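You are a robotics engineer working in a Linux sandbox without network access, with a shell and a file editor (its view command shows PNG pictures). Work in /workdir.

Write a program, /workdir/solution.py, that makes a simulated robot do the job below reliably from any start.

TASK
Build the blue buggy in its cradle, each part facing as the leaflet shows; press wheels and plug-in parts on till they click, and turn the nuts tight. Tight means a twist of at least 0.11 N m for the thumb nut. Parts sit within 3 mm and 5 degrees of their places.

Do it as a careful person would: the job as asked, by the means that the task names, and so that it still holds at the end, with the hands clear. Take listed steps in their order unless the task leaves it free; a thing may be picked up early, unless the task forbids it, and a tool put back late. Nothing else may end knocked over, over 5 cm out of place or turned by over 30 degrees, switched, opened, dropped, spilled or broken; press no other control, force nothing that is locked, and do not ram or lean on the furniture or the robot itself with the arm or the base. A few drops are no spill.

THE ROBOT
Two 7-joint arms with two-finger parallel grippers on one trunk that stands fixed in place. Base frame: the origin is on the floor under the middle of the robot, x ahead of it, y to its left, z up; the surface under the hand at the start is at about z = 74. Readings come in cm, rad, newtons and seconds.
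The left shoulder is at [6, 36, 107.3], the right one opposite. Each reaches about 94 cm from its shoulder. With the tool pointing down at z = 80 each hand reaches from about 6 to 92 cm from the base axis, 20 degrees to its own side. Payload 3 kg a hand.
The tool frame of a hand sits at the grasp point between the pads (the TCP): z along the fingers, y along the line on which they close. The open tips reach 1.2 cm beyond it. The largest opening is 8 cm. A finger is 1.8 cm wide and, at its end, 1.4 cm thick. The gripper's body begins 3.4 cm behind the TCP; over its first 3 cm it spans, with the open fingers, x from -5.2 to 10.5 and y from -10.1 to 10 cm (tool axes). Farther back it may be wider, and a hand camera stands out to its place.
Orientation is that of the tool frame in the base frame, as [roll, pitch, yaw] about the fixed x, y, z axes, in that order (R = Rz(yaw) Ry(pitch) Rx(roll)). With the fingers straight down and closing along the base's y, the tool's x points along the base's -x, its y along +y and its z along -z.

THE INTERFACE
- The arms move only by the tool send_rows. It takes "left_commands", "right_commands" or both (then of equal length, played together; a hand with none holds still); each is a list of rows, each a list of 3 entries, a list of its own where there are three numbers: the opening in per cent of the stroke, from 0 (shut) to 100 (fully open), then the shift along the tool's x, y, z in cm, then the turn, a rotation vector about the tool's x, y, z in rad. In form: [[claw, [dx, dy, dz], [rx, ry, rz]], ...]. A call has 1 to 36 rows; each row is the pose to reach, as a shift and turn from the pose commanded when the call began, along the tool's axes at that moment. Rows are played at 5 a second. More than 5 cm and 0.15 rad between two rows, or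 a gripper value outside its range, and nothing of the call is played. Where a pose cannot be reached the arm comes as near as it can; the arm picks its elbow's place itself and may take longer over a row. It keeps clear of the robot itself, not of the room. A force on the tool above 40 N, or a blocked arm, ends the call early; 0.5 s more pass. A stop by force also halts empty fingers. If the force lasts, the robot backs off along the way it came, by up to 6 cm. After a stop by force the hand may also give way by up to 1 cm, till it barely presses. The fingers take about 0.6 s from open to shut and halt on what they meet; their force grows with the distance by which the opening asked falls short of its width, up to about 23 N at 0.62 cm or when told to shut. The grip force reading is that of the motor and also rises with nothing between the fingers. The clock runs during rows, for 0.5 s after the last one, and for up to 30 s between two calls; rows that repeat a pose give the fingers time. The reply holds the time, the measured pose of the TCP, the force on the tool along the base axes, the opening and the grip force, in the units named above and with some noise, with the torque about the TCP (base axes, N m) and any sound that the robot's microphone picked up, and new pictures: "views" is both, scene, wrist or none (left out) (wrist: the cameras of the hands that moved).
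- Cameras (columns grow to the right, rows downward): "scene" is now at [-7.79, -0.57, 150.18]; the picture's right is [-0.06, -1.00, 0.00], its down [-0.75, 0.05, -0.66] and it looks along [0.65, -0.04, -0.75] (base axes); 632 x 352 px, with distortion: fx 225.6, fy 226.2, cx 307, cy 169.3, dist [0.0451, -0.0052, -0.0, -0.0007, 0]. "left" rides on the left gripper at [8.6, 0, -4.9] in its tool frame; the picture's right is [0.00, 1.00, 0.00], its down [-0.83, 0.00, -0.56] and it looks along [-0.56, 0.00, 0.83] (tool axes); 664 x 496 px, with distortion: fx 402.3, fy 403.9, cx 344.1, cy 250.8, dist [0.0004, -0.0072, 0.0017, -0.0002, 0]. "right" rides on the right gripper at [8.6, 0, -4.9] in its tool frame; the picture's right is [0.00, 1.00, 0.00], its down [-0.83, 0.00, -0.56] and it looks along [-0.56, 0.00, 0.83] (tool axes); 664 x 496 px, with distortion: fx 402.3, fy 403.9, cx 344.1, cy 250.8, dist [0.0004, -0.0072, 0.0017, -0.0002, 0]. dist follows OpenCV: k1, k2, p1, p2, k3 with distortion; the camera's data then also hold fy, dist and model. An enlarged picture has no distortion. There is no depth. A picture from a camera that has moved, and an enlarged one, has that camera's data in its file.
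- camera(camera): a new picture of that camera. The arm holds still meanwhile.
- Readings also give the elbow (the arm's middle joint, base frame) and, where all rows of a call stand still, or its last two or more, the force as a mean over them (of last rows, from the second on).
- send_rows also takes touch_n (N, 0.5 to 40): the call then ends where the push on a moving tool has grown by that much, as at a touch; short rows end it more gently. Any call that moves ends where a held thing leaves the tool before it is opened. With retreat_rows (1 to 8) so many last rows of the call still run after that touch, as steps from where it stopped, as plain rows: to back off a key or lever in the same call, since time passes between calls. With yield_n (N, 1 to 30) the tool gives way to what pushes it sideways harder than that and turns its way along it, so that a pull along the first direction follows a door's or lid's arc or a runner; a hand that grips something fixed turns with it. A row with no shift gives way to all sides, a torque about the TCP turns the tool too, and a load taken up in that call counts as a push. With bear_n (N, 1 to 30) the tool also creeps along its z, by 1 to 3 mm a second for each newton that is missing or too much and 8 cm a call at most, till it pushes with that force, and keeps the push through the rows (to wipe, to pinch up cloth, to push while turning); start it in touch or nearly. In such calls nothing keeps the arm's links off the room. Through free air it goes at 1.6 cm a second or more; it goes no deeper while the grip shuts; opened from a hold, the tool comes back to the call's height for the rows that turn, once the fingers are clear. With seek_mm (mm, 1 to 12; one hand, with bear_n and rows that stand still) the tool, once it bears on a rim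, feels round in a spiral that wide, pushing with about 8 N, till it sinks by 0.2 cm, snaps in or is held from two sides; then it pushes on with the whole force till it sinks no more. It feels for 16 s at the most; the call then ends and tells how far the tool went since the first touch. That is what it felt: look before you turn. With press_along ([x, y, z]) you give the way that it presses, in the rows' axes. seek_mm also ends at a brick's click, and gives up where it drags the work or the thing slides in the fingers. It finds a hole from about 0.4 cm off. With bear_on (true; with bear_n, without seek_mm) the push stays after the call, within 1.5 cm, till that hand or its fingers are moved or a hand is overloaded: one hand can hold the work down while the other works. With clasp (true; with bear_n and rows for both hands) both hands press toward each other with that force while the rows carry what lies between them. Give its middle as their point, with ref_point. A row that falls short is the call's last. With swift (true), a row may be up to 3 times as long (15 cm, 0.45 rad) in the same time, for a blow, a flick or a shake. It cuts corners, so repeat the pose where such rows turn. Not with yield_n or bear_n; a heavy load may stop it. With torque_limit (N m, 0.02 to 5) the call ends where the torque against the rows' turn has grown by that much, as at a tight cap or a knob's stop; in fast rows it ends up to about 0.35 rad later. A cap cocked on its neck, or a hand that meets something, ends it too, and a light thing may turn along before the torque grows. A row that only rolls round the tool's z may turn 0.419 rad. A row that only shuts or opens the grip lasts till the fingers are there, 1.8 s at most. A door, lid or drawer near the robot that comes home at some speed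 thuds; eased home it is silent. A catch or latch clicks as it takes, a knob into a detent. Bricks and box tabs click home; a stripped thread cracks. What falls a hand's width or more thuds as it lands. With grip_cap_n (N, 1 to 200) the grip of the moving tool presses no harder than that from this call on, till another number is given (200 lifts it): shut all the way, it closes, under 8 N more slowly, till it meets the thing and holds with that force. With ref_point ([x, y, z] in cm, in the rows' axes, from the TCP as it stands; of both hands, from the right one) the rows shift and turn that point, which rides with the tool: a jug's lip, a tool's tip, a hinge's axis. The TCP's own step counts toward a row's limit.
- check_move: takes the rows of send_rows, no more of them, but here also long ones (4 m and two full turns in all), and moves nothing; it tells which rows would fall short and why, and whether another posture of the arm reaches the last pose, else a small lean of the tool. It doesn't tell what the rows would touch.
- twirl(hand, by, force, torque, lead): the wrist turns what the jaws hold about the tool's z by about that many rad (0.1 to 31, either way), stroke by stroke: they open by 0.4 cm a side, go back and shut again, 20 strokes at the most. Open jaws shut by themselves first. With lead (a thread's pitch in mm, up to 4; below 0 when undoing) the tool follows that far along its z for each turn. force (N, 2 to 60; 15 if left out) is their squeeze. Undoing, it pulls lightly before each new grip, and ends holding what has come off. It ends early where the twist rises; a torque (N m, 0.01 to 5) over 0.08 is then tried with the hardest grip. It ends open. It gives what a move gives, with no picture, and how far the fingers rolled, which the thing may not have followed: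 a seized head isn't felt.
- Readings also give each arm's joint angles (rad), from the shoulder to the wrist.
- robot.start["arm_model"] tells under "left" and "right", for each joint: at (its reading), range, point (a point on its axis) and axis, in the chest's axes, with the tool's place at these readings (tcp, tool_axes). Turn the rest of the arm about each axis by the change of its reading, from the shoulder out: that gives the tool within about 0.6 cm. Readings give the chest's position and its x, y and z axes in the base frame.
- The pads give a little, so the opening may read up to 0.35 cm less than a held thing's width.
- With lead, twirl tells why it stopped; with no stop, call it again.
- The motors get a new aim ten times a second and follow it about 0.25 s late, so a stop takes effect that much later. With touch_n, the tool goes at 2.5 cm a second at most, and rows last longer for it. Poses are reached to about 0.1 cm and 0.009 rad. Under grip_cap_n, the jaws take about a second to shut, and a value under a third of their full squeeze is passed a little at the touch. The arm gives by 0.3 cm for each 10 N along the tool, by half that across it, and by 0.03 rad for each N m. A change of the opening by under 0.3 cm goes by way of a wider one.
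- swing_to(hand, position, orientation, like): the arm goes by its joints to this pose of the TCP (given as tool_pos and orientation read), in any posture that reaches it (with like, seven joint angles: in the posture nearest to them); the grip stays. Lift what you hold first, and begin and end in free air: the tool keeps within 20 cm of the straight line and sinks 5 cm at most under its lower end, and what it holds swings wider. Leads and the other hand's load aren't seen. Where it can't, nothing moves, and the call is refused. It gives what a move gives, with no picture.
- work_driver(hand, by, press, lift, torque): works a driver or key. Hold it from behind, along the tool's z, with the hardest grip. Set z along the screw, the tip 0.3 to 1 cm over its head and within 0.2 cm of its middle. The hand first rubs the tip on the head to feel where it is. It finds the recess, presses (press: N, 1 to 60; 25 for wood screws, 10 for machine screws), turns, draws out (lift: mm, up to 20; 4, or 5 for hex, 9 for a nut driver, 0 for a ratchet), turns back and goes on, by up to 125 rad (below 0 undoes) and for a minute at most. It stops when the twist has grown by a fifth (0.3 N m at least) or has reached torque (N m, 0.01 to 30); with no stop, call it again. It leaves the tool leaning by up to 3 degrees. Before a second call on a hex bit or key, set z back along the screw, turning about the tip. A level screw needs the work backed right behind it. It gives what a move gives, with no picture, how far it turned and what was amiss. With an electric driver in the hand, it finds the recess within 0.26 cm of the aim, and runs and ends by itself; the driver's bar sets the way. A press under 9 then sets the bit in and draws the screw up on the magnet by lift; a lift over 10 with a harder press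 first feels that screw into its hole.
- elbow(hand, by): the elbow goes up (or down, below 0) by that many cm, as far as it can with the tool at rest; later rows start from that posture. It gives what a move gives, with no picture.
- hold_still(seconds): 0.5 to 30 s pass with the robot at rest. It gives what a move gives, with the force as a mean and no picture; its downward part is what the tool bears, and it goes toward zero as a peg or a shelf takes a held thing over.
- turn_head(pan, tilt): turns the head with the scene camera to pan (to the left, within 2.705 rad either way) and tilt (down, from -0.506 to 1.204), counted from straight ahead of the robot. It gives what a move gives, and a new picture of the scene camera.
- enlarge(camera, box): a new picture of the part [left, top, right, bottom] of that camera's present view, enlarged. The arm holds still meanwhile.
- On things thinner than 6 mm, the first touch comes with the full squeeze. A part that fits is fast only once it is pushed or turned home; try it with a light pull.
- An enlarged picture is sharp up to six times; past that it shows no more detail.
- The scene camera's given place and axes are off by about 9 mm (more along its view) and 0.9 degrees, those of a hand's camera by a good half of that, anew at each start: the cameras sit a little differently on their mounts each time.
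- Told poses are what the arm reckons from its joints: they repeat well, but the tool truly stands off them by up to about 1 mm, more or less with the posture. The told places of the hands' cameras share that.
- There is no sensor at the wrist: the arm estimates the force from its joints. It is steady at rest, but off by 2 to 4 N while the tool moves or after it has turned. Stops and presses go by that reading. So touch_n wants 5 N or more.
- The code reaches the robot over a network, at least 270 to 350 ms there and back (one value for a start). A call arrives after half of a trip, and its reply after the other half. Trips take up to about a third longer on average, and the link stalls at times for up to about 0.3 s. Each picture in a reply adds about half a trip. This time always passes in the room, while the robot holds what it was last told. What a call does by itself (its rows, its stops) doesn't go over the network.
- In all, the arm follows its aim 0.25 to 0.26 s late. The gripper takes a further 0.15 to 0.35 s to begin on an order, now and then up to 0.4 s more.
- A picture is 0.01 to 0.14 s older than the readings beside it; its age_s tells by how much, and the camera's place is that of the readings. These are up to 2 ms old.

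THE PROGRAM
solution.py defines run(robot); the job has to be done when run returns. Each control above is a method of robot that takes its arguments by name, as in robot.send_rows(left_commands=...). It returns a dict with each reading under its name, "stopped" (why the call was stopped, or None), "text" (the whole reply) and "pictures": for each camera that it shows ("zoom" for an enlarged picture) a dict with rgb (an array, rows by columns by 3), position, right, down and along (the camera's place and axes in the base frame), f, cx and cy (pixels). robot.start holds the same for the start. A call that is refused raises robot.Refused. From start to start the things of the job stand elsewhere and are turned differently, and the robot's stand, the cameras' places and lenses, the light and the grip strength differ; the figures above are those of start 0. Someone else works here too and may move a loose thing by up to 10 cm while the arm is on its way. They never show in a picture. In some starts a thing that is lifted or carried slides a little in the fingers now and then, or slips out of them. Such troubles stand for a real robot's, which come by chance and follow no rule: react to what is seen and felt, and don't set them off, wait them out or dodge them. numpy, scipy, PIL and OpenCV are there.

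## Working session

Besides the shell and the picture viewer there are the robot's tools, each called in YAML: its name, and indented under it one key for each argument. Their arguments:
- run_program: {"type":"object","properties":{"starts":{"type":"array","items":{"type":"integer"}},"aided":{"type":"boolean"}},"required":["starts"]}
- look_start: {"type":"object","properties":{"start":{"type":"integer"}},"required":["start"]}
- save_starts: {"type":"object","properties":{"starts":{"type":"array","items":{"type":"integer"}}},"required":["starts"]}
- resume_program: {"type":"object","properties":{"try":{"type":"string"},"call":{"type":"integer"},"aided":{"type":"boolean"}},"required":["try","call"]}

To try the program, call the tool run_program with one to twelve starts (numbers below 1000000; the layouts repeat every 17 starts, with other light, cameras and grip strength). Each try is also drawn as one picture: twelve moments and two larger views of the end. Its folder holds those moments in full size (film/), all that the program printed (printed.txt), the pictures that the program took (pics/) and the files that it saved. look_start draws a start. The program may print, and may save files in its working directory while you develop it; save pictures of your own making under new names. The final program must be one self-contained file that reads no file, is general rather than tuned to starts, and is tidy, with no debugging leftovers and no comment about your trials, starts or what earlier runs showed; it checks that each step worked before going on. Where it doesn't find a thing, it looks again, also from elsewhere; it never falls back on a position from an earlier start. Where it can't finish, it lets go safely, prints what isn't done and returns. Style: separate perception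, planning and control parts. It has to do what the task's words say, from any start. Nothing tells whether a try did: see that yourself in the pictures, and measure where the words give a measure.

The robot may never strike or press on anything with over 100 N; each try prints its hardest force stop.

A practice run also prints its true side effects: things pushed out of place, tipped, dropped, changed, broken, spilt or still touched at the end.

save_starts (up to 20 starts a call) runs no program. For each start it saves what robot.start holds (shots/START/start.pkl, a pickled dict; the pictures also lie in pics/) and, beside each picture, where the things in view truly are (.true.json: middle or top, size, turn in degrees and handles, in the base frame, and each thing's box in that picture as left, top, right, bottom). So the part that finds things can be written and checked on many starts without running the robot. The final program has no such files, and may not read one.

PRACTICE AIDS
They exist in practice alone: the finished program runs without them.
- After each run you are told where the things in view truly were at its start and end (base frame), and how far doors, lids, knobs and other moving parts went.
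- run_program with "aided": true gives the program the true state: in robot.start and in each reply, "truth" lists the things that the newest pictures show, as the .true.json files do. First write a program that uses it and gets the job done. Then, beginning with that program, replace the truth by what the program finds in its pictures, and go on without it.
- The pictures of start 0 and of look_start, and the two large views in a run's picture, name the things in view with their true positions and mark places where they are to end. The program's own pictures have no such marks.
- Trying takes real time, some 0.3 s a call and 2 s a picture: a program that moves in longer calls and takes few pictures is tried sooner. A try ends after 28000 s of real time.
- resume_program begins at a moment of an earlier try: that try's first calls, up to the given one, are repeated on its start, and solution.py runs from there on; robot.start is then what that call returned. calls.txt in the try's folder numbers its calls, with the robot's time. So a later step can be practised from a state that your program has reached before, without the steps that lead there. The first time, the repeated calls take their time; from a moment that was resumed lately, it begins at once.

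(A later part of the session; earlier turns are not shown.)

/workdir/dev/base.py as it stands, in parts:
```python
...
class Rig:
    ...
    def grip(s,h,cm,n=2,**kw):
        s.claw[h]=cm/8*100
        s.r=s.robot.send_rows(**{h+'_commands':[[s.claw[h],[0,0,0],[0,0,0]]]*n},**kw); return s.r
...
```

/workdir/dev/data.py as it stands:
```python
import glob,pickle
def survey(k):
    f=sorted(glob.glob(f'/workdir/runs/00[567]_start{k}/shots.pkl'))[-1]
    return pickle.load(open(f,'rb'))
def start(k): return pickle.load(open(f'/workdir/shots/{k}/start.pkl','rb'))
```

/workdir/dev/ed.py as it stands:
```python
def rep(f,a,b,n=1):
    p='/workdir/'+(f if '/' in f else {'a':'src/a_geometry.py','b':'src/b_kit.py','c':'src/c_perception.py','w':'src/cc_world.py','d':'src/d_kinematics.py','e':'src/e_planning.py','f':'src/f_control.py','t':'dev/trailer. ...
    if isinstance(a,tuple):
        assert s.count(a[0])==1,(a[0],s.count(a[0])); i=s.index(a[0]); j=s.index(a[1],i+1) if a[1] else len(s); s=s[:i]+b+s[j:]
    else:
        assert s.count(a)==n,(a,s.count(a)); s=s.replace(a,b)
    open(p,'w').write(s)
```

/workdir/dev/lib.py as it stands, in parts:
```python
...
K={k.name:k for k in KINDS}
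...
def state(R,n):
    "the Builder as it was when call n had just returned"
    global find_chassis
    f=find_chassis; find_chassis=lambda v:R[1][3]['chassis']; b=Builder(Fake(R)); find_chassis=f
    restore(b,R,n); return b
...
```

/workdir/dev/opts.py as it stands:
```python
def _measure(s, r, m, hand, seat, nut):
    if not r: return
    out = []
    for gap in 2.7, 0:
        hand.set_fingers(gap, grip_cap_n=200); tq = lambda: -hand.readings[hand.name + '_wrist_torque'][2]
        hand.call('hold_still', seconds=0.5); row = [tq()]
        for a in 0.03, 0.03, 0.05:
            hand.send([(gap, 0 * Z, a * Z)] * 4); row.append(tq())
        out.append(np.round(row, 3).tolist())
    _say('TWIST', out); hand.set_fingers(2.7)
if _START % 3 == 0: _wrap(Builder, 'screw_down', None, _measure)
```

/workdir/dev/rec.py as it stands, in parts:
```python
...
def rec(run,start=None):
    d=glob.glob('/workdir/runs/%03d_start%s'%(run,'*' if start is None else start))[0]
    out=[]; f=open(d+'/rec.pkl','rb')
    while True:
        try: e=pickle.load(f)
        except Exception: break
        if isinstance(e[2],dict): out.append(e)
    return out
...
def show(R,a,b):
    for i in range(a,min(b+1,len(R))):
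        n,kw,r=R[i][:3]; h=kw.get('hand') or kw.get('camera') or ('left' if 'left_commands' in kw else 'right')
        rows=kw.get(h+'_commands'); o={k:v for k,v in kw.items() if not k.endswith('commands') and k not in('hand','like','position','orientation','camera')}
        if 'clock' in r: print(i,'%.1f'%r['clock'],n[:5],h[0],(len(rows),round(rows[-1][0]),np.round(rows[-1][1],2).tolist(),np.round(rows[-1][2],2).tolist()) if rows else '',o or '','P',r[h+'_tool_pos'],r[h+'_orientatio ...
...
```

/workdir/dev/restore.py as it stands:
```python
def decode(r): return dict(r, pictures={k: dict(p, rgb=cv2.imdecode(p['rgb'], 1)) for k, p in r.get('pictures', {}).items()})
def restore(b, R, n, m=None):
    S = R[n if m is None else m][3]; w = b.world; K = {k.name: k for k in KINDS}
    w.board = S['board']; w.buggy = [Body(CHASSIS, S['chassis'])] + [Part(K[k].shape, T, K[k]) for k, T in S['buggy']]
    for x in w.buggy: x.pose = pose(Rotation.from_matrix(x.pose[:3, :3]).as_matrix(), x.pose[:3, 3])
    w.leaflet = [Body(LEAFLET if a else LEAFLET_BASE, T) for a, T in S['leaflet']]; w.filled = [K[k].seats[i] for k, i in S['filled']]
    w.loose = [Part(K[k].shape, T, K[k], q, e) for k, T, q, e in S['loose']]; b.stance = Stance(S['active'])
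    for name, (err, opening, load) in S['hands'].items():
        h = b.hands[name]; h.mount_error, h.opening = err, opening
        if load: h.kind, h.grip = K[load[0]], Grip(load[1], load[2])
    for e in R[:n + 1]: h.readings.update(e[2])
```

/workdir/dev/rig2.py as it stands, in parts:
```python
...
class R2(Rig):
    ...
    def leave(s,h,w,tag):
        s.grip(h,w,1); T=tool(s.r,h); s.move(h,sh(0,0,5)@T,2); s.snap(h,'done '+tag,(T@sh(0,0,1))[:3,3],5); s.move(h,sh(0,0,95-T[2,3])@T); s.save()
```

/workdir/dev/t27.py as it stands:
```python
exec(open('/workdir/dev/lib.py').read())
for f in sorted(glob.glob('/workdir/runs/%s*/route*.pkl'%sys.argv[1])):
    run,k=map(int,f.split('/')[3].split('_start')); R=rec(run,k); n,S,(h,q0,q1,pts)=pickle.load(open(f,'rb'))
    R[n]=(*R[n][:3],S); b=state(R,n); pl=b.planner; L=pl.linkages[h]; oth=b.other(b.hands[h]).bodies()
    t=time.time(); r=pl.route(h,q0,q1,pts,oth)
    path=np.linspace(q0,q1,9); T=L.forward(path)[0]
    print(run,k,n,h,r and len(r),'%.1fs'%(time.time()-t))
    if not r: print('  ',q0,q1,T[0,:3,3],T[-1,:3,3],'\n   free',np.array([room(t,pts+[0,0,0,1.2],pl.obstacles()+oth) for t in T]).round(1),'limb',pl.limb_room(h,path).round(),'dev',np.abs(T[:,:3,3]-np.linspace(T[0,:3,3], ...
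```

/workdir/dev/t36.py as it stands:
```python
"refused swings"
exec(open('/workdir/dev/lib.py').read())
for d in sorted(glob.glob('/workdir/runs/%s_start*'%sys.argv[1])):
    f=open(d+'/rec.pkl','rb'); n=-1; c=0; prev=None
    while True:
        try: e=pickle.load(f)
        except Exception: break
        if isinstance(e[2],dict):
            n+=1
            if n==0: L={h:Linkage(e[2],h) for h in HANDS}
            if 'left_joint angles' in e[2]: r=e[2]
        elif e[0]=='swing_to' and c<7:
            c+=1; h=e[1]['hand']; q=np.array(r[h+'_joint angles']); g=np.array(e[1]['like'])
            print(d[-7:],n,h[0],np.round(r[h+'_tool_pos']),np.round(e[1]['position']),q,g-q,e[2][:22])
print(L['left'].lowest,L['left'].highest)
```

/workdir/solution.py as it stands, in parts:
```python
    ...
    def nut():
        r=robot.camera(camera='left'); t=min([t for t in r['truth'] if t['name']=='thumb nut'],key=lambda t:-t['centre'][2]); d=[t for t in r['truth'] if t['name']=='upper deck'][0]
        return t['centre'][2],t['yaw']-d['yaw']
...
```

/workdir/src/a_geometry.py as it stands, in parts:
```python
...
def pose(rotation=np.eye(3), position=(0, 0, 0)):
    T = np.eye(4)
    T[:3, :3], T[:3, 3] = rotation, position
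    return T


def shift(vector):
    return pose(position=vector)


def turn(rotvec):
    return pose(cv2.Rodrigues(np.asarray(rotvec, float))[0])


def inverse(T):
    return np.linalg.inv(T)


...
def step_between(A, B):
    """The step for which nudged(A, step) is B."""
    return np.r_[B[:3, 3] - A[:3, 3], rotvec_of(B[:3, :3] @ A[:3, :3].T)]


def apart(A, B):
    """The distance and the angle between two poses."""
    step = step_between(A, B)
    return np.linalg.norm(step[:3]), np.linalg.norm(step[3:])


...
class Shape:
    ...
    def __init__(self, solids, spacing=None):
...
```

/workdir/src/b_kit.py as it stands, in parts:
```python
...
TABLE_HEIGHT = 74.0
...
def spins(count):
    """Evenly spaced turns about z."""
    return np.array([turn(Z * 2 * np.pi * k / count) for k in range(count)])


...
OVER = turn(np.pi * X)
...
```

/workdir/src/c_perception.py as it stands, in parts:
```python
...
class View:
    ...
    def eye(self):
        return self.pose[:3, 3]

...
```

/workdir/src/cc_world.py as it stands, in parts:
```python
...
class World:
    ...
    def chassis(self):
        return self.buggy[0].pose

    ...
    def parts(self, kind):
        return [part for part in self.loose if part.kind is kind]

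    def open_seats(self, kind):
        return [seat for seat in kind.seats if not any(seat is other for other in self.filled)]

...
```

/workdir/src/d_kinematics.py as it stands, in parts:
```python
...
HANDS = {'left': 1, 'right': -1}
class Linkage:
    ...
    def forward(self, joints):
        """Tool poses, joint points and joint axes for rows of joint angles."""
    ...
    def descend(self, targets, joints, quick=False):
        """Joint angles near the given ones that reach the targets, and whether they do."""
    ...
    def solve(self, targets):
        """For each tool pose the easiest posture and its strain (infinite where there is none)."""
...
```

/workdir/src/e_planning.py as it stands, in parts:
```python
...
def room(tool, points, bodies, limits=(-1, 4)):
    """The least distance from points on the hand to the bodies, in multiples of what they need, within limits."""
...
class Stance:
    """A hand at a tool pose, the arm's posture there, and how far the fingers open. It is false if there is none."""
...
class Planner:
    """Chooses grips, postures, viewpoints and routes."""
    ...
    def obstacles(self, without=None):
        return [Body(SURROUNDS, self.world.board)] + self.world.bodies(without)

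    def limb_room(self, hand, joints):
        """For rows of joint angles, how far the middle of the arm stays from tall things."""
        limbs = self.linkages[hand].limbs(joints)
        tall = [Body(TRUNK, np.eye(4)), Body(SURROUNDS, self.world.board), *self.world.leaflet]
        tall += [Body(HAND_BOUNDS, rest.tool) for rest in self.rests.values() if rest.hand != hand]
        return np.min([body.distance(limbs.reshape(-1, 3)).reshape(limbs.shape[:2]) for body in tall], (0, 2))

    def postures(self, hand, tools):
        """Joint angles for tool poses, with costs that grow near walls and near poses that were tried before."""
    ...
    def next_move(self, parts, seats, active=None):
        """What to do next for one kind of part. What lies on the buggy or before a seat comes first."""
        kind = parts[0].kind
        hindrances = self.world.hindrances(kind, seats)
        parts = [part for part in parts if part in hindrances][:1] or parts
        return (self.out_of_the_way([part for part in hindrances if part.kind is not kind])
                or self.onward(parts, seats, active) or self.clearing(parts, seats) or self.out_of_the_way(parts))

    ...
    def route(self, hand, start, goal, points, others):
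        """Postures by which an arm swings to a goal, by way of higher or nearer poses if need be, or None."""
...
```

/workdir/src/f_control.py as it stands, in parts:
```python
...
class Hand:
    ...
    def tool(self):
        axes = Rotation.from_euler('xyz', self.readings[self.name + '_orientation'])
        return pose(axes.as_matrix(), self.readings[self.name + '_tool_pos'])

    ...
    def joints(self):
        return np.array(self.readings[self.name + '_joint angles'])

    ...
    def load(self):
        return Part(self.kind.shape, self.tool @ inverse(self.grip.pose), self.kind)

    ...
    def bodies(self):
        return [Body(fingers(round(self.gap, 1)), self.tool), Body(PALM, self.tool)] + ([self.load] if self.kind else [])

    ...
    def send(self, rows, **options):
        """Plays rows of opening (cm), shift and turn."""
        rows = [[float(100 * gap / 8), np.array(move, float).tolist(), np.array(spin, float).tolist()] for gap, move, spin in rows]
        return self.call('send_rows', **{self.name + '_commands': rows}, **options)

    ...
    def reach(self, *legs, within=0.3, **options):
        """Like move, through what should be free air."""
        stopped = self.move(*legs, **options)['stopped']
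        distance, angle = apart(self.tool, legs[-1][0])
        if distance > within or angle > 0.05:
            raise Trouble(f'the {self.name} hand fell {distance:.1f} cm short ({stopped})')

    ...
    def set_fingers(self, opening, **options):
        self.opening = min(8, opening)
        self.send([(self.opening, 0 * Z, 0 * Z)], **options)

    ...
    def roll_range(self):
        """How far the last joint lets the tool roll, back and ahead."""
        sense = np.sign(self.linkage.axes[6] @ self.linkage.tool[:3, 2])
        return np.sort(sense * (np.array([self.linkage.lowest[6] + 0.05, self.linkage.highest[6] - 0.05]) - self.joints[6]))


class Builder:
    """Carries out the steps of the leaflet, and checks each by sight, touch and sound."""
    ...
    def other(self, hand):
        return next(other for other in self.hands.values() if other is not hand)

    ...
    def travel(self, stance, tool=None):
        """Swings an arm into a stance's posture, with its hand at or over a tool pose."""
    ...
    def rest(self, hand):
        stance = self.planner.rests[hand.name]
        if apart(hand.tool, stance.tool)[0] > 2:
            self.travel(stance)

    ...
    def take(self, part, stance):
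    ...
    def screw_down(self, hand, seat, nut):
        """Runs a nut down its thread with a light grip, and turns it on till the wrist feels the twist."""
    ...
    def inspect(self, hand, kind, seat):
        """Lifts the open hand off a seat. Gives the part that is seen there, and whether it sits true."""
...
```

```bash
cd /workdir; : > dev/opts.py; cat > /tmp/e1.py <<'EOF'
import sys; sys.path.insert(0,'/workdir/dev')
from ed import rep
rep('f',("    def screw_down(self","    def inspect(self"),'''    def screw_down(self, hand, seat, nut):
        """Runs a nut down its thread by quarter turns, and tells whether the wrist then feels the twist.

        The fingers stay fore and aft of the nut, clear of the sockets, and slip before they could strip it.
        """
        stroke, deck = np.pi / 2, (self.world.chassis @ seat)[2, 3]
        hold = pose(self.world.chassis[:3, :3], (*nut.pose[:2, 3], deck + self.NUT_HOLD)) @ OVER @ turn(stroke / 2 * Z)
        wind = hand.winding(hold, stroke)
        hand.opening = opening = 2.7
        hand.reach((shift(0.7 * Z) @ hold @ turn(-wind * Z), 0.5))
        hand.send(rolls(opening, 0, wind))
        hand.reach((hold, 0.5))
        turns = min(nut.pose[2, 3] - deck + 0.15, nut.kind.thread) / self.NUT_PITCH + 0.5
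        for _ in range(int(np.ceil(turns / 0.75))):
            if hand.send(3 * (rolls(0, 0, stroke) + rolls(opening, stroke, 0)), grip_cap_n=self.NUT_SQUEEZE)['stopped']:
                hand.set_fingers(opening)
                return False
        felt = 0
        for _ in range(12):
            back = hand.roll_to(hold)
            hand.send(rolls(opening, 0, back) + [(0, 0 * Z, back * Z)])
            if hand.gap < 1.5:
                break
            felt += 'torque' in (hand.send(rolls(0, 0, stroke, 0.16)[1:], torque_limit=self.NUT_TWIST)['stopped'] or '')
            if felt == 2:
                break
        hand.set_fingers(opening)
        return felt == 2

''')
rep('f',("    def roll_range(self)","class Builder"),'''    def roll_to(self, tool):
        return step_between(np.eye(4), inverse(self.tool) @ tool)[5]

    def winding(self, tool, stroke):
        """The least roll to a tool pose, or its mirror image, from which the last joint has room for a stroke."""
        sense = np.sign(self.linkage.axes[6] @ self.linkage.tool[:3, 2])
        back, ahead = np.sort(sense * (np.array([self.linkage.lowest[6], self.linkage.highest[6]]) - self.joints[6]))
        angles = self.roll_to(tool) + np.pi * np.arange(-2, 3)
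        return min(angles[(angles > back + 0.1) & (angles + stroke < ahead - 0.1)], key=abs)


def rolls(gap, start, end, pace=0.4):
    """Rows that roll the tool between two angles."""
    return [(gap, 0 * Z, angle * Z) for angle in np.linspace(start, end, int(abs(end - start) / pace) + 2)]


''')
rep('f',("    NUT_PITCH, NUT_TWIST","    def __init__(self, robot):\n        self.world"),'''    # The thread's pitch, the tool's height over the deck, the fingers' force (N) and the twist to be felt (N m).
    NUT_PITCH, NUT_HOLD, NUT_SQUEEZE, NUT_TWIST = 0.08, 1.7, 22, 0.17

''')
EOF
python /tmp/e1.py; grep -n "def step_between" -A8 src/a_geometry.py; grep -n "^def \|^class " src/a_geometry.py src/c_perception.py
cat > /tmp/d1.py <<'EOF'
exec(open('/workdir/dev/lib.py').read())
R=rec(21,40); n,S,(h,q0,q1,pts)=pickle.load(open('/workdir/runs/021_start40/route283.pkl','rb'))
R[n]=(*R[n][:3],S); b=state(R,n); pl=b.planner; L=pl.linkages[h]; oth=b.other(b.hands[h]).bodies()
print(L.lowest,L.highest)
sw=pl.swings
def s2(hand,a,g,points,obs):
    r=sw(hand,a,g,points,obs); path=np.linspace(a,g,9); T=L.forward(path)[0]
    print(bool(r),T[0,:3,3],T[-1,:3,3],g,np.array([room(t,pts+[0,0,0,1.7],obs) for t in T]).round(2),pl.limb_room(h,path).round())
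    return r
pl.swings=s2
pl.route(h,q0,q1,pts,oth)
T=L.forward(q0[None])[0][0]
for o in pl.obstacles()+oth: 
    r=room(T,pts+[0,0,0,1.7],[o])
    if r<2: print(r,getattr(getattr(o,'kind',None),'name',None),o.pose[:3,3])
EOF
python /tmp/d1.py
```

```text
78:def step_between(A, B):
79-    """The step for which nudged(A, step) is B."""
80-    return np.r_[B[:3, 3] - A[:3, 3], rotvec_of(B[:3, :3] @ A[:3, :3].T)]
81-
82-
83-def apart(A, B):
84-    """The distance and the angle between two poses."""
85-    step = step_between(A, B)
86-    return np.linalg.norm(step[:3]), np.linalg.norm(step[3:])
src/a_geometry.py:24:def unit(v):
src/a_geometry.py:29:def dot(a, b):
src/a_geometry.py:33:def pose(rotation=np.eye(3), position=(0, 0, 0)):
src/a_geometry.py:39:def shift(vector):
src/a_geometry.py:43:def turn(rotvec):
src/a_geometry.py:47:def inverse(T):
src/a_geometry.py:51:def apply(T, points):
src/a_geometry.py:55:def rotvec_of(T):
src/a_geometry.py:59:def nudged(T, step):
src/a_geometry.py:64:def stirred(poses, pivot, steps):
src/a_geometry.py:72:def level_steps(extent):
src/a_geometry.py:78:def step_between(A, B):
src/a_geometry.py:83:def apart(A, B):
src/a_geometry.py:89:def aligning(a, b):
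src/a_geometry.py:95:def sphere_points(count):
src/a_geometry.py:102:class Solid:
src/a_geometry.py:147:def span(extent):
src/a_geometry.py:152:def block(x, y, z, paint, **options):
src/a_geometry.py:157:def rod(x, y, z, radius, paint, **options):
src/a_geometry.py:164:class Shape:
src/a_geometry.py:218:class Body:
src/a_geometry.py:242:def overlap(a, b):
src/a_geometry.py:249:def first_hits(bodies, eye, rays):
src/c_perception.py:16:def likelihoods():
src/c_perception.py:31:def log_colour(paint):
src/c_perception.py:36:def shown_edges(shape, eye, sharp):
src/c_perception.py:58:def contours(shape, count=48):
src/c_perception.py:65:def appearance(shape, count=96):
src/c_perception.py:83:class View:
src/c_perception.py:186:def outline(body, view, others):
src/c_perception.py:197:class Fit:
src/c_perception.py:203:def fit_edges(bodies, views, others=(), reach=0.4, slack=(0.5, 0.3), axes=np.eye(3)):
src/c_perception.py:233:def seen_from(view, shape, poses):
src/c_perception.py:240:def paint_score(shape, views, poses):
src/c_perception.py:250:class Sketch:
src/c_perception.py:276:def rating(shape, spot, views):
src/c_perception.py:282:def climb(shape, poses, rate, spread, relief=None, rounds=7, tries=40):
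src/c_perception.py:298:def search_level(shape, guess, views, extent):
src/c_perception.py:307:def calibrate(chassis, views):
src/c_perception.py:335:class Relief:
src/c_perception.py:374:def distinct(kind, poses, scores, count):
src/c_perception.py:387:class Part(Body):
src/c_perception.py:403:def judge(part, views, others, **options):
src/c_perception.py:410:def levelled(shape, T):
src/c_perception.py:416:def right_way_up(part, views):
src/c_perception.py:432:def judge_lying(kind, T, views, relief, others):
src/c_perception.py:447:def recognise(kind, spot, views, relief, others):
[-2.76 -1.63 -2.76  0.2  -2.76 -0.48 -3.55] [2.76 1.63 2.76 2.94 2.76 3.02 1.98]
False [70.58 31.73 83.35] [ 50.58 -11.02  83.36] [ 0.79  0.59  0.03  1.93 -0.33  0.52 -2.05] [ 1.22 -0.45  0.94  1.32  1.37  0.96  1.03  1.2   1.91] [11.  9. 10. 13. 16. 20. 23. 21. 19.]
False [70.58 31.73 83.35] [60.58 10.36 89.36] [ 0.44  0.39 -0.    2.03 -0.02  0.7  -0.44] [ 1.22 -0.46  0.04  1.65  2.53  3.41  3.68  3.69  3.01] [11. 10. 10. 12. 14. 16. 18. 20. 23.]
True [70.58 31.73 83.35] [70.58 31.73 89.35] [ 0.03  0.54 -0.    1.78  0.24  0.9   1.17] [1.22 1.14 1.07 1.   0.93 0.87 0.8  0.73 0.67] [11. 11. 12. 12. 12. 12. 13. 13. 13.]
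False [70.58 31.73 89.35] [ 50.58 -11.02  83.36] [ 0.79  0.59  0.03  1.93 -0.33  0.52 -2.05] [0.67 0.39 1.9  2.12 1.99 1.93 1.45 1.52 1.91] [13. 11. 13. 15. 17. 20. 23. 21. 19.]
False [70.58 31.73 83.35] [ 50.58 -11.02  89.36] [ 0.83  0.47  0.    1.94 -0.25  0.62 -2.11] [ 1.22 -0.46  1.34  1.85  2.11  2.78  2.19  3.56  4.  ] [11.  9. 11. 14. 18. 22. 23. 20. 18.]
False [70.58 31.73 83.35] [53.81 11.75 90.15] [ 0.47  0.21  0.    2.28 -0.02  0.63 -0.41] [ 1.22 -0.43  0.73  2.73  3.97  4.    3.27  2.64  2.59] [11. 11. 12. 14. 17. 20. 23. 26. 24.]
False [70.58 31.73 83.35] [60.81 26.71 90.15] [ 0.13  0.28 -0.    2.16  0.28  0.75  1.22] [1.22 0.7  0.2  0.09 0.65 1.22 1.8  2.47 3.19] [11. 12. 13. 14. 15. 16. 17. 19. 20.]
False [70.58 31.73 83.35] [46.81 -3.21 90.15] [ 0.78  0.26  0.    2.26 -0.29  0.51 -2.12] [ 1.22 -0.22  1.97  2.78  2.96  1.79  1.75  2.33  3.42] [11. 10. 13. 16. 20. 24. 23. 21. 19.]
False [70.58 31.73 83.35] [47.03 13.14 96.94] [ 0.51 -0.09  0.    2.47 -0.02  0.75 -0.37] [ 1.22 -0.22  1.88  4.    4.    4.    4.    4.    4.  ] [11. 12. 14. 18. 22. 26. 25. 25. 24.]
False [70.58 31.73 83.35] [51.03 21.69 96.94] [ 0.26 -0.07  0.    2.44  0.27  0.8   1.37] [1.22 0.08 0.48 1.66 3.13 4.   4.   4.   4.  ] [11. 12. 14. 17. 20. 23. 26. 26. 26.]
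False [70.58 31.73 83.35] [43.03  4.59 96.95] [ 0.72 -0.09  0.    2.51 -0.23  0.59 -2.23] [1.22 0.34 3.03 4.   4.   4.   4.   4.   4.  ] [11. 11. 15. 19. 24. 24. 23. 22. 20.]
False [70.58 31.73 83.35] [ 38.  15. 106.] [ 0.59 -0.51  0.    2.61 -0.02  1.02 -0.31] [1.22 0.26 3.55 4.   4.   4.   4.   4.   4.  ] [11. 13. 18. 23. 26. 25. 25. 24. 23.]
False [70.58 31.73 83.35] [ 38.  15. 106.] [ 0.51 -0.52  0.    2.63  0.23  1.    1.69] [ 1.22 -0.    2.18  4.    4.    4.    4.    4.    4.  ] [11. 13. 17. 23. 26. 26. 25. 25. 24.]
False [70.58 31.73 83.35] [ 38.  15. 106.] [ 0.62 -0.59 -0.    2.71 -0.15  0.86 -2.43] [1.22 1.16 4.   4.   4.   4.   4.   4.   4.  ] [11. 13. 18. 24. 26. 25. 24. 23. 22.]
False [70.58 31.73 89.35] [60.58 10.36 89.36] [ 0.44  0.39 -0.    2.03 -0.02  0.7  -0.44] [ 0.67 -0.07  1.05  2.5   3.2   3.9   4.    3.92  3.01] [13. 12. 13. 14. 15. 17. 19. 21. 23.]
False [70.58 31.73 89.35] [ 50.58 -11.02  89.36] [ 0.83  0.47  0.    1.94 -0.25  0.62 -2.11] [0.67 0.63 2.34 2.7  2.78 3.64 2.79 3.77 4.  ] [13. 12. 13. 16. 19. 23. 23. 20. 18.]
False [70.58 31.73 89.35] [53.81 11.75 90.15] [ 0.47  0.21  0.    2.28 -0.02  0.63 -0.41] [0.67 0.1  1.73 3.56 4.   4.   3.77 2.96 2.59] [13. 13. 14. 16. 18. 21. 23. 25. 24.]
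False [70.58 31.73 89.35] [60.81 26.71 90.15] [ 0.13  0.28 -0.    2.16  0.28  0.75  1.22] [0.67 0.33 0.47 0.85 1.25 1.66 2.12 2.64 3.19] [13. 14. 14. 15. 16. 17. 18. 19. 20.]
False [70.58 31.73 89.35] [46.81 -3.21 90.15] [ 0.78  0.26  0.    2.26 -0.29  0.51 -2.12] [0.67 0.94 2.96 3.61 3.84 2.76 2.46 2.63 3.42] [13. 13. 15. 18. 21. 25. 23. 21. 19.]
False [70.58 31.73 89.35] [47.03 13.14 96.94] [ 0.51 -0.09  0.    2.47 -0.02  0.75 -0.37] [0.67 0.7  2.94 4.   4.   4.   4.   4.   4.  ] [13. 14. 17. 20. 23. 26. 25. 25. 24.]
False [70.58 31.73 89.35] [51.03 21.69 96.94] [ 0.26 -0.07  0.    2.44  0.27  0.8   1.37] [0.67 0.6  1.45 2.57 3.86 4.   4.   4.   4.  ] [13. 15. 16. 19. 21. 24. 27. 26. 26.]
False [70.58 31.73 89.35] [43.03  4.59 96.95] [ 0.72 -0.09  0.    2.51 -0.23  0.59 -2.23] [0.67 1.55 4.   4.   4.   4.   4.   4.   4.  ] [13. 14. 17. 21. 26. 24. 23. 22. 20.]
False [70.58 31.73 89.35] [ 38.  15. 106.] [ 0.59 -0.51  0.    2.61 -0.02  1.02 -0.31] [0.67 1.55 4.   4.   4.   4.   4.   4.   4.  ] [13. 16. 20. 25. 26. 25. 25. 24. 23.]
False [70.58 31.73 89.35] [ 38.  15. 106.] [ 0.51 -0.52  0.    2.63  0.23  1.    1.69] [0.67 1.1  3.35 4.   4.   4.   4.   4.   4.  ] [13. 16. 20. 25. 26. 26. 25. 25. 24.]
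False [70.58 31.73 89.35] [ 38.  15. 106.] [ 0.62 -0.59 -0.    2.71 -0.15  0.86 -2.43] [0.67 2.44 4.   4.   4.   4.   4.   4.   4.  ] [13. 16. 21. 26. 26. 25. 24. 23. 22.]
1.2195267393181148 None [71.27  4.22 73.94]
```

```bash
cd /workdir; python dev/lg.py 21 27 | cut -c1-170 | head -50
```

```text
== 27 L10
66 146s PLAN battery [58.1 49.3 75.1] [90 0 -171] q1.00 | l lean11 w3.3 c0.3 | r lean0 w2.4 c0.5 [0. 0.] HANDOVER 1s
76 169s TROUBLE the right arm has no free way
89 195s forgot battery [50.1 33.7 80.5] [-64 -51 -157] q0.00 err[0.39 1.25 3.17]
99 215s examine battery [49.6 32.5 77.6] [-46 0 -151] q0.88 err[-0.1 -0.01 0.31] 2 moved 0.54 0.95
99 215s PLAN None | - | - SPOT 1s
99 215s TROUBLE no hand can get at the battery
109 242s examine battery [49.7 32.5 77.3] [0 0 29] q0.81 err[0.03 0.01 -0. ] 2 moved 0.34 0.80
112 248s confirm False battery [49.7 32.5 77.3] [0 0 29] q0.81 err[0.03 0.01 -0. ] [0. 0. 0.] [0. 0. 0.] q [0.57 0.94]
112 248s TROUBLE the battery does not lie as it did
123 274s PLAN battery [49.7 32.4 77.2] [102 0 29] q1.04 | l lean12 w3.3 c1.5 | r lean11 w2.4 c0.6 [0. 0.] HANDOVER 1s
133 294s TROUBLE swing_to was refused: it found no way there; nothing moved
134 297s TROUBLE swing_to was refused: it found no way there; nothing moved
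135 299s TROUBLE swing_to was refused: it found no way there; nothing moved
136 301s TROUBLE swing_to was refused: it found no way there; nothing moved
160 355s PLAN battery [50.1 33.8 76.9] [90 0 166] q1.06 | l lean11 w3.3 c0.4 | r lean0 w2.4 c0.5 [0. 0.] HANDOVER 1s
170 375s TROUBLE the right arm has no free way
183 403s forgot battery [50.1 33.8 80.5] [-65 -51 -157] q0.00 err[0.47 0.81 3.17]
193 426s examine battery [49.6 32.8 77.2] [-90 -4 -151] q0.99 err[-0.03 -0.18 -0.07] 2 moved 0.31 0.07
193 426s PLAN battery [49.6 32.8 77.2] [-90 -4 -151] q0.99 | l lean4 w3.3 c0.6 | r lean11 w2.4 c0.6 [0. 0.] HANDOVER 1s
203 445s TROUBLE the right arm has no free way
226 496s PLAN battery [50.2 -16. 76.9] [-90 0 -60] q1.09 | l lean0 w3.3 c0.5 | r lean11 w2.4 c0.6 [0. 0.] HANDOVER 1s
236 517s TROUBLE the right arm has no free way
259 563s PLAN battery [50.2 -16. 76.9] [-90 0 -120] q1.04 | l lean0 w3.3 c0.5 | r lean11 w2.4 c0.6 [0. 0.] HANDOVER 1s
269 582s TROUBLE the right arm has no free way
269 582s TROUBLE swing_to was refused: it found no way there; nothing moved
293 630s PLAN battery [50.1 -16.1 77. ] [90 0 180] q1.03 | l lean11 w3.3 c0.6 | r lean0 w2.4 c0.5 [0. 0.] HANDOVER 1s
303 652s TROUBLE the right arm has no free way
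327 702s examine battery [49.2 32.4 77.4] [-140 0 30] q0.87 err[-0.14 -0.03 0.13] 2 moved 3.48 2.70
327 702s PLAN None | - | - SPOT 12s
327 702s TROUBLE no hand can get at the battery
337 741s PLAN battery [49.3 32.4 77.3] [180 0 30] q0.84 | l lean34 w2.4 c0.5 | r lean0 w2.4 c0.3 [0. 0.] HANDOVER 2s
340 747s confirm False battery [49.3 32.4 77.3] [180 0 30] q0.84 err[-0.05 -0.01 -0. ] [0. 0. 0.] [0. 0. 0.] q [0.74 0.94]
340 747s TROUBLE the battery does not lie as it did
341 751s END real 1031s cpu 97s
```

```bash
cd /workdir; cat > /tmp/d2.py <<'EOF'
exec(open('/workdir/dev/lib.py').read())
R=rec(21,27); b=state(R,66); pl=b.planner; w=b.world
m=pl.next_move(w.parts(K['battery']),w.open_seats(K['battery']),b.stance.hand)
for s in m.give,m.receive: print(s.hand,s.tool[:3,3],s.tool[:3,2],s.tool[:3,1],s.joints,s.cost)
s=m.receive; L=pl.linkages[s.hand]; T=s.tool@shift(-8*Z)
for q in True,False: print(L.descend(T[None],s.joints[None],quick=q))
print(L.solve(T))
show(R,72,82); show(R,128,137)
EOF
python /tmp/d2.py | cut -c1-200; python dev/t36.py 021 | cut -c1-200; rm -f dev/v.png; cat dev/t25.py dev/t32.py
```

```text
left [ 48.   0. 105.] [ 0.   -0.71 -0.71] [ 0.92 -0.27  0.27] [ 0.6  -0.08 -0.    2.35  1.12  0.71 -2.2 ] 0.8075913485411359
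right [ 51.3    1.06 101.99] [-0.92  0.27 -0.27] [0.07 0.82 0.57] [0.41 0.8  0.   1.23 0.82 2.15 0.12] 0.8075913485411359
(array([[0.29, 1.24, 0.1 , 0.43, 0.91, 2.42, 0.44]]), array([False]))
(array([[0.3 , 1.25, 0.07, 0.43, 0.94, 2.42, 0.43]]), array([False]))
(array([[0.3 , 1.25, 0.07, 0.43, 0.94, 2.42, 0.43]]), array([inf]))
72 161.3 send_ l (5, 0, [1.52, 0.03, -7.59], [-0.0, 0.0, -0.0])  P [60.19, 49.63, 83.48] [3.136, -0.199, -2.979] F [0.1, -0.1, -2.0] T -0.11 g 3.28 30.9 
73 165.5 swing l   P [48.03, -0.02, 105.03] [2.779, 0.716, 1.044] F [-2.3, -3.1, -1.4] T -0.18 g 3.28 31.0 
74 166.6 send_ l (1, 0, [0.02, -0.04, 0.01], [-0.0, 0.0, 0.0])  P [47.93, -0.02, 104.96] [2.77, 0.71, 1.04] F [-2.9, -3.5, -1.1] T -0.01 g 3.28 31.5 
76 168.7 send_ r (1, 45, [0.0, 0.0, 0.0], [0.0, 0.0, 0.0])  P [31.01, -38.98, 118.01] [-3.138, -0.002, -3.142] F [-0.4, 2.5, -2.6] T -0.08 g 3.59 0.0 
77 171.1 swing l   P [49.07, 33.8, 88.21] [2.768, 0.714, 0.515] F [-2.5, -3.9, -1.1] T -0.2 g 3.28 31.0 
78 172.3 send_ l (2, 0, [2.19, -0.9, 2.46], [0.0, 0.0, 0.0])  P [49.06, 33.64, 84.8] [2.774, 0.705, 0.518] F [-1.5, -3.5, -1.4] T -0.29 g 3.28 30.6 
80 175.7 send_ l (9, 0, [1.63, -0.71, 1.8], [-0.0, -0.0, 0.0]) {'touch_n': 9} P [49.03, 33.66, 82.49] [2.763, 0.709, 0.512] F [-0.7, -2.2, 2.2] T 0.09 g 3.28 31.1 stopped in row 9 (left hand): the for
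81 177.2 send_ l (1, 52, [0.0, 0.0, 0.0], [0.0, 0.0, 0.0])  P [49.03, 33.66, 82.49] [2.763, 0.709, 0.512] F [-1.0, -2.5, 1.8] T 0.05 g 4.18 0.1 
82 178.8 send_ l (4, 52, [-2.14, 0.19, -2.32], [-0.0, -0.0, -0.0])  P [48.55, 34.2, 85.59] [2.763, 0.707, 0.511] F [-1.0, -1.2, 0.3] T -0.05 g 4.18 0.1 
128 286.5 send_ l (1, 0, [0.0, 0.0, 0.0], [0.0, 0.0, 0.0]) {'grip_cap_n': 200} P [48.12, 31.26, 77.82] [-2.934, 0.002, 0.503] F [0.8, -1.2, 2.3] T -0.01 g 3.29 31.1 
129 288.5 send_ l (5, 0, [-0.01, -0.94, -6.97], [0.0, -0.0, -0.0])  P [48.33, 30.87, 84.81] [-2.932, 0.003, 0.504] F [0.1, -0.1, -0.3] T -0.06 g 3.29 31.2 
130 291.4 swing l   P [47.97, -0.01, 105.03] [2.524, 0.525, 0.611] F [0.6, 0.2, -2.8] T -0.3 g 3.28 31.0 
131 292.5 send_ l (1, 0, [0.04, 0.0, 0.01], [-0.0, 0.0, -0.0])  P [47.99, 0.01, 104.99] [2.524, 0.525, 0.613] F [0.3, 0.0, -3.4] T -0.23 g 3.28 31.3 
133 294.1 send_ r (1, 45, [0.0, 0.0, 0.0], [0.0, 0.0, 0.0])  P [31.01, -38.98, 118.01] [-3.138, -0.002, -3.142] F [0.1, -0.1, -2.5] T -0.11 g 3.59 0.0 
134 296.9 swing r   P [44.53, -24.47, 118.03] [2.684, -0.396, -2.832] F [2.6, 0.9, -2.1] T -0.07 g 3.59 0.0 
135 299.1 swing r   P [49.92, -15.39, 113.62] [2.393, -0.543, -2.587] F [3.4, 0.8, -0.8] T -0.21 g 3.59 0.1 
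136 300.9 swing r   P [51.8, -10.71, 110.41] [2.231, -0.597, -2.447] F [3.0, -1.3, -0.5] T -0.56 g 3.59 0.1 
137 304.5 swing r   P [30.97, -39.0, 118.04] [-3.14, -0.001, -3.14] F [2.4, 1.9, -1.9] T -0.14 g 3.59 0.0 
start27 133 r [ 31. -39. 118.] [ 53.  -6. 106.] [-0.11 -1.   -0.    2.59 -0.01  1.55 -0.11] [ 0.4   1.56  0.   -1.13  0.76  0.5  -0.04] it found no way there;
start27 134 r [ 45. -24. 118.] [ 53.  -6. 106.] [ 0.08 -0.22  0.01  2.02  0.37  1.8  -0.13] [ 0.21  0.78 -0.01 -0.56  0.38  0.25 -0.02] it found no way there;
start27 135 r [ 50. -15. 114.] [ 53.  -6. 106.] [ 0.13  0.17  0.06  1.74  0.56  1.92 -0.14] [ 0.15  0.39 -0.06 -0.28  0.19  0.13 -0.01] it found no way there;
start27 136 r [ 52. -11. 110.] [ 53.  -6. 106.] [ 0.21  0.37  0.03  1.59  0.65  1.99 -0.14] [ 0.08  0.19 -0.03 -0.13  0.1   0.06 -0.01] it found no way there;
start27 269 l [ 48.  -0. 105.] [ 48. -16.  83.] [ 0.48 -0.04  0.01  2.4   1.65  0.99 -2.3 ] [ 0.41  0.71 -0.01 -0.67 -1.65 -0.25  3.19] it found no way there;
[-2.76 -1.63 -2.76  0.2  -2.76 -0.48 -3.55] [2.76 1.63 2.76 2.94 2.76 3.02 1.98]
exec(open('/workdir/dev/lib.py').read())
ims=[]
for a in sys.argv[3:]:
    run,k,*ns=map(int,a.split(',')); R=rec(run,k)
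    for n in ns:
        b=state(R,min(n+1,len(R)-1)); restore(b,R,n,min(n+1,len(R)-1)); v=view(b,R,n); h=b.hands[R[n][1]['camera']]
        im=draw(v,b.world.buggy+b.world.loose+([h.load] if h.kind else [])); cv2.putText(im,'%d:%d'%(k,n),(5,20),0,0.6,(0,255,255),2); ims.append(im)
mont(ims,int(sys.argv[1]),'/workdir/dev/v.png',float(sys.argv[2]))
"zoomed overlays of the held part: prior and fit"
exec(open('/workdir/dev/lib.py').read())
ims=[]
for a in sys.argv[2:]:
    run,k,*ns=map(int,a.split(',')); R=rec(run,k)
    for n in ns:
        b=state(R,n); v=view(b,R,n); h=b.hands[R[n][1]['camera']]
        if h.kind: ps=[h.load,b.world.find_held(h.load,h.tool,v)]
        else:
            restore(b,R,n,n+1); ps=[min(b.world.loose,key=lambda p:np.linalg.norm(p.middle-h.tool[:3,3]))]
        for p in ps:
            im=draw(v,[p],size=400,crop=0.3); cv2.putText(im,'%d:%d q%.2f'%(k,n,p.quality),(5,20),0,0.6,(0,255,255),2); ims.append(im[:340])
mont(ims,int(sys.argv[1]),'/workdir/dev/v.png',1)
```

```bash
cd /workdir; cat > /tmp/e2.py <<'EOF'
import sys; sys.path.insert(0,'/workdir/dev')
from ed import rep
rep('e',("        side = HANDS[take.hand]\n        place","        k = costs.argmin()"),'''        side, giver, taker = HANDS[take.hand], self.linkages[take.hand], self.linkages[leave.hand]
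        place = shift((min(48, self.world.board[0, 3] + 3), 0, TABLE_HEIGHT + 31))
        tools = np.concatenate([place @ turn(-side * heading * Z) @ turn((np.pi / 2 + dip) * Y) @ spins(16)
                                for heading in np.radians([25, 50, 70, 90]) for dip in np.radians([0, 20, 45])])
        (first, a), (second, b) = self.postures(take.hand, tools), self.postures(leave.hand, tools @ facing)
        back = shift(-self.RUN_UP * Z)
        parting = giver.descend(tools @ back, first, quick=True)[1] & taker.descend(tools @ facing @ back, second, quick=True)[1]
        limbs = giver.limbs(first)[:, None] - taker.limbs(second)[:, :, None]
        costs = (a + b + np.where(parting, 0, np.inf) + 0.3 * np.maximum(0, 22 - np.linalg.norm(limbs, axis=-1).min((1, 2)))
                 + 5 * np.maximum(0, (tools @ facing)[:, :3, 2] * [-1, -side, 1]).sum(1)
                 + tools[:, 2, 1] ** 4 + (tools @ facing)[:, 2, 1] ** 4)
''')
rep('e','''    """Chooses grips, postures, viewpoints and routes."""
''','''    """Chooses grips, postures, viewpoints and routes."""

    # The straight stretch over which two hands come together and part again.
    RUN_UP = 11.0
''')
rep('e',"b.grip.cost + facing[2, 2], a","b.grip.cost + 4 * facing[2, 2], a")
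rep('f',"self.travel(receive, tool @ shift(-8 * Z))\n        taker.reach((tool @ shift(-4 * Z), 1)","self.travel(receive, tool @ shift(-Planner.RUN_UP * Z))\n        taker.reach((tool @ shift(-4 * Z), 1)")
rep('f',"giver.tool @ shift(-8 * Z)","giver.tool @ shift(-Planner.RUN_UP * Z)")
rep('e',("        vias, reached = linkage.descend(np.array([shift(share","        unvisited"),'''        detours = [shift(offset) @ tool for tool in ends
                   for offset in (6 * Z, (-12, 0, 4), (-8, 8, 4), (-8, -8, 4), *np.outer((0.3, 0.6, 1), hub - tool[:3, 3]))]
        vias, reached = linkage.descend(np.array(detours), np.repeat(guesses, len(detours) // 3, 0))
''')
EOF
python /tmp/e2.py; python dev/t27.py 021 | cut -c1-200; python /tmp/d2.py | head -2
cat > /tmp/x.py <<'EOF'

import pickle
def run(robot):
    b=Builder(robot); pl=b.planner; L,Rh=b.hands['left'],b.hands['right']; out=[]; f=open('log.txt','w')
    b.rest(Rh); rng=np.random.default_rng(0)
    T=shift((48,0,107))@turn(-1.2*Z)@turn((np.pi/2+0.5)*Y)@turn(np.pi*Z)
    q,c=pl.postures('left',T[None]); b.travel(Stance('left',T,q[0],0)); L.set_fingers(3.3); Rh.set_fingers(3.6)
    P=shift((44,-22,114))@turn(1.2*Z)@turn((np.pi/2+0.5)*Y)@turn(np.pi*Z)
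    q,c=pl.postures('right',P[None]); b.travel(Stance('right',P,q[0],0)); T=L.tool
    n=0
    while n<220:
        F=shift(rng.uniform(-1,1,3)*[3,2,2]+[0,0,1])@turn(rng.uniform(0,6.28)*Z)@turn(rng.uniform(1.3,2.6)*Y)@turn(rng.uniform(0,6.28)*Z)
        G=T@F
        if G[1,2]<0 or G[2,2]>0.1 or G[0,2]<-0.2 or apart(G,P)[1]>1.9: continue
        if not pl.linkages['right'].descend(np.array([G,G@shift(-16*Z)]),np.tile(Rh.joints,(2,1)))[1].all(): continue
        rows=[]
        for back in range(16,-5,-1):
            s=step_between(np.eye(4),inverse(Rh.tool)@G@shift(-back*Z)); rows.append([45.,s[:3].tolist(),s[3:].tolist()])
        try: r=robot.check_move(right_commands=rows)['text']
        except robot.Refused as e: r=str(e)
        out.append((T,G,r)); n+=1; print(r[:400].replace('\n',' | '),file=f,flush=True)
    pickle.dump(out,open('cm.pkl','wb'))
EOF
cat src/*.py /tmp/x.py > solution.py
```

```text
21 40 283 left 3 0.2s
left [ 48.   0. 105.] [ 0. -1.  0.] [-0.71  0.    0.71] [0.39 0.07 0.   2.43 1.89 1.34 1.39] 0.9934194389236584
right [ 49.51  -1.41 109.25] [ 0.56  0.04 -0.83] [0.14 0.98 0.14] [ 0.71 -0.16  0.    2.35 -0.68  0.57  1.4 ] 0.9934194389236584
```

run_program:
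  starts: [27]
  aided: true

```text
start 27: the program ran to its end; ended at 98 s after 225 calls; force stops 0; side effects: none; picture: runs/023_start27/film.png
truly, at the start (base frame, cm): drive motor middle [46.6, 24.4, 76.9], turned 5.0 degrees; drive motor middle [46.6, -2.3, 76.9], turned 175.0 degrees; buggy battery middle [58.1, 49.5, 75.2], turned 115.0 degrees; deck spacer middle [36.4, 19.4, 75.9], turned -168.0 degrees; deck spacer middle [36.0, 30.9, 74.6], turned 95.0 degrees; deck spacer middle [46.1, 37.4, 77.7], turned -14.0 degrees; deck spacer middle [56.4, 32.1, 77.7], turned -161.0 degrees; upper deck middle [64.8, -10.7, 77.4], turned 177.0 degrees; drive wheel middle [61.3, 25.1, 76.5], turned 94.0 degrees; drive wheel middle [36.8, 4.3, 75.5], turned 162.0 degrees; thumb nut middle [65.6, 15.6, 76.4], turned 48.0 degrees; thumb nut middle [48.6, 42.2, 76.4], turned 113.0 degrees; thumb nut middle [64.4, 48.6, 74.6], turned -111.0 degrees; thumb nut middle [39.7, 38.9, 76.4], turned -152.0 degrees; computer board middle [66.3, 6.2, 76.8], turned 104.0 degrees; driver board middle [59.4, -26.3, 75.1], turned -49.0 degrees
truly, at the end (base frame, cm): drive motor middle [46.6, 24.4, 76.9], turned 5.0 degrees; drive motor middle [46.6, -2.3, 76.9], turned 175.0 degrees; buggy battery middle [58.1, 49.5, 75.2], turned 115.0 degrees; deck spacer middle [36.4, 19.4, 75.9], turned -168.0 degrees; deck spacer middle [36.0, 30.9, 74.6], turned 95.0 degrees; deck spacer middle [46.1, 37.4, 77.7], turned -14.0 degrees; deck spacer middle [56.4, 32.1, 77.7], turned -161.0 degrees; upper deck middle [64.8, -10.7, 77.4], turned 177.0 degrees; drive wheel middle [61.3, 25.1, 76.5], turned 94.0 degrees; drive wheel middle [36.8, 4.3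, 75.5], turned 162.0 degrees; thumb nut middle [65.6, 15.6, 76.4], turned 48.0 degrees; thumb nut middle [48.6, 42.2, 76.4], turned 113.0 degrees; thumb nut middle [64.4, 48.6, 74.6], turned -111.0 degrees; thumb nut middle [39.7, 38.9, 76.4], turned -152.0 degrees; computer board middle [66.3, 6.2, 76.8], turned 104.0 degrees; driver board middle [59.4, -26.3, 75.1], turned -49.0 degrees
```

```bash
cd /workdir; cut -c1-330 runs/023_start27/log.txt | sed 's/[0-9.]\+/N/g' | cut -c1-200 | sort | uniq -c | sort -rn | head -8; grep -m3 -i short runs/023_start27/log.txt
```

```text
    215 every row is in reach
      1 right hand would fall short: row N, N, N (row N: the arm would meet the other arm; short by N cm and N rad; no clear posture reaches the last pose from here; it does with the tool turned by [N, N, N] 
      1 right hand would fall short: row N, N, N (row N: the arm would meet the other arm; short by N cm and N rad; another posture of the arm reaches the last pose)
      1 right hand would fall short: row N, N (row N: the arm would meet the other arm; short by N cm and N rad; no clear posture reaches the last pose from here; it does with the tool turned by [N, N, N] rad
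      1 right hand would fall short: row N, N (row N: the arm would meet the other arm; short by N cm and N rad; no clear posture reaches the last pose from here; it does with the tool turned by [-N, N, N] ra
      1 right hand would fall short: row N (row N: the arm would meet the other arm; short by N cm and N rad; no clear posture reaches the last pose from here; it does with the tool turned by [N, N, N] rad ab
right hand would fall short: row 9, 10, 11 (row 9: the arm would meet the other arm; short by 0.6 cm and 0.0 rad; another posture of the arm reaches the last pose)
right hand would fall short: row 21 (row 21: the arm would meet the other arm; short by 0.4 cm and 0.0 rad; no clear posture reaches the last pose from here; it does with the tool turned by [0.0, 0.227, 0.122] rad about the base axes)
right hand would fall short: row 20, 21 (row 20: the arm would meet the other arm; short by 1.1 cm and 0.0 rad; no clear posture reaches the last pose from here; it does with the tool turned by [0.14, 0.209, 0.087] rad about the base axes)
```

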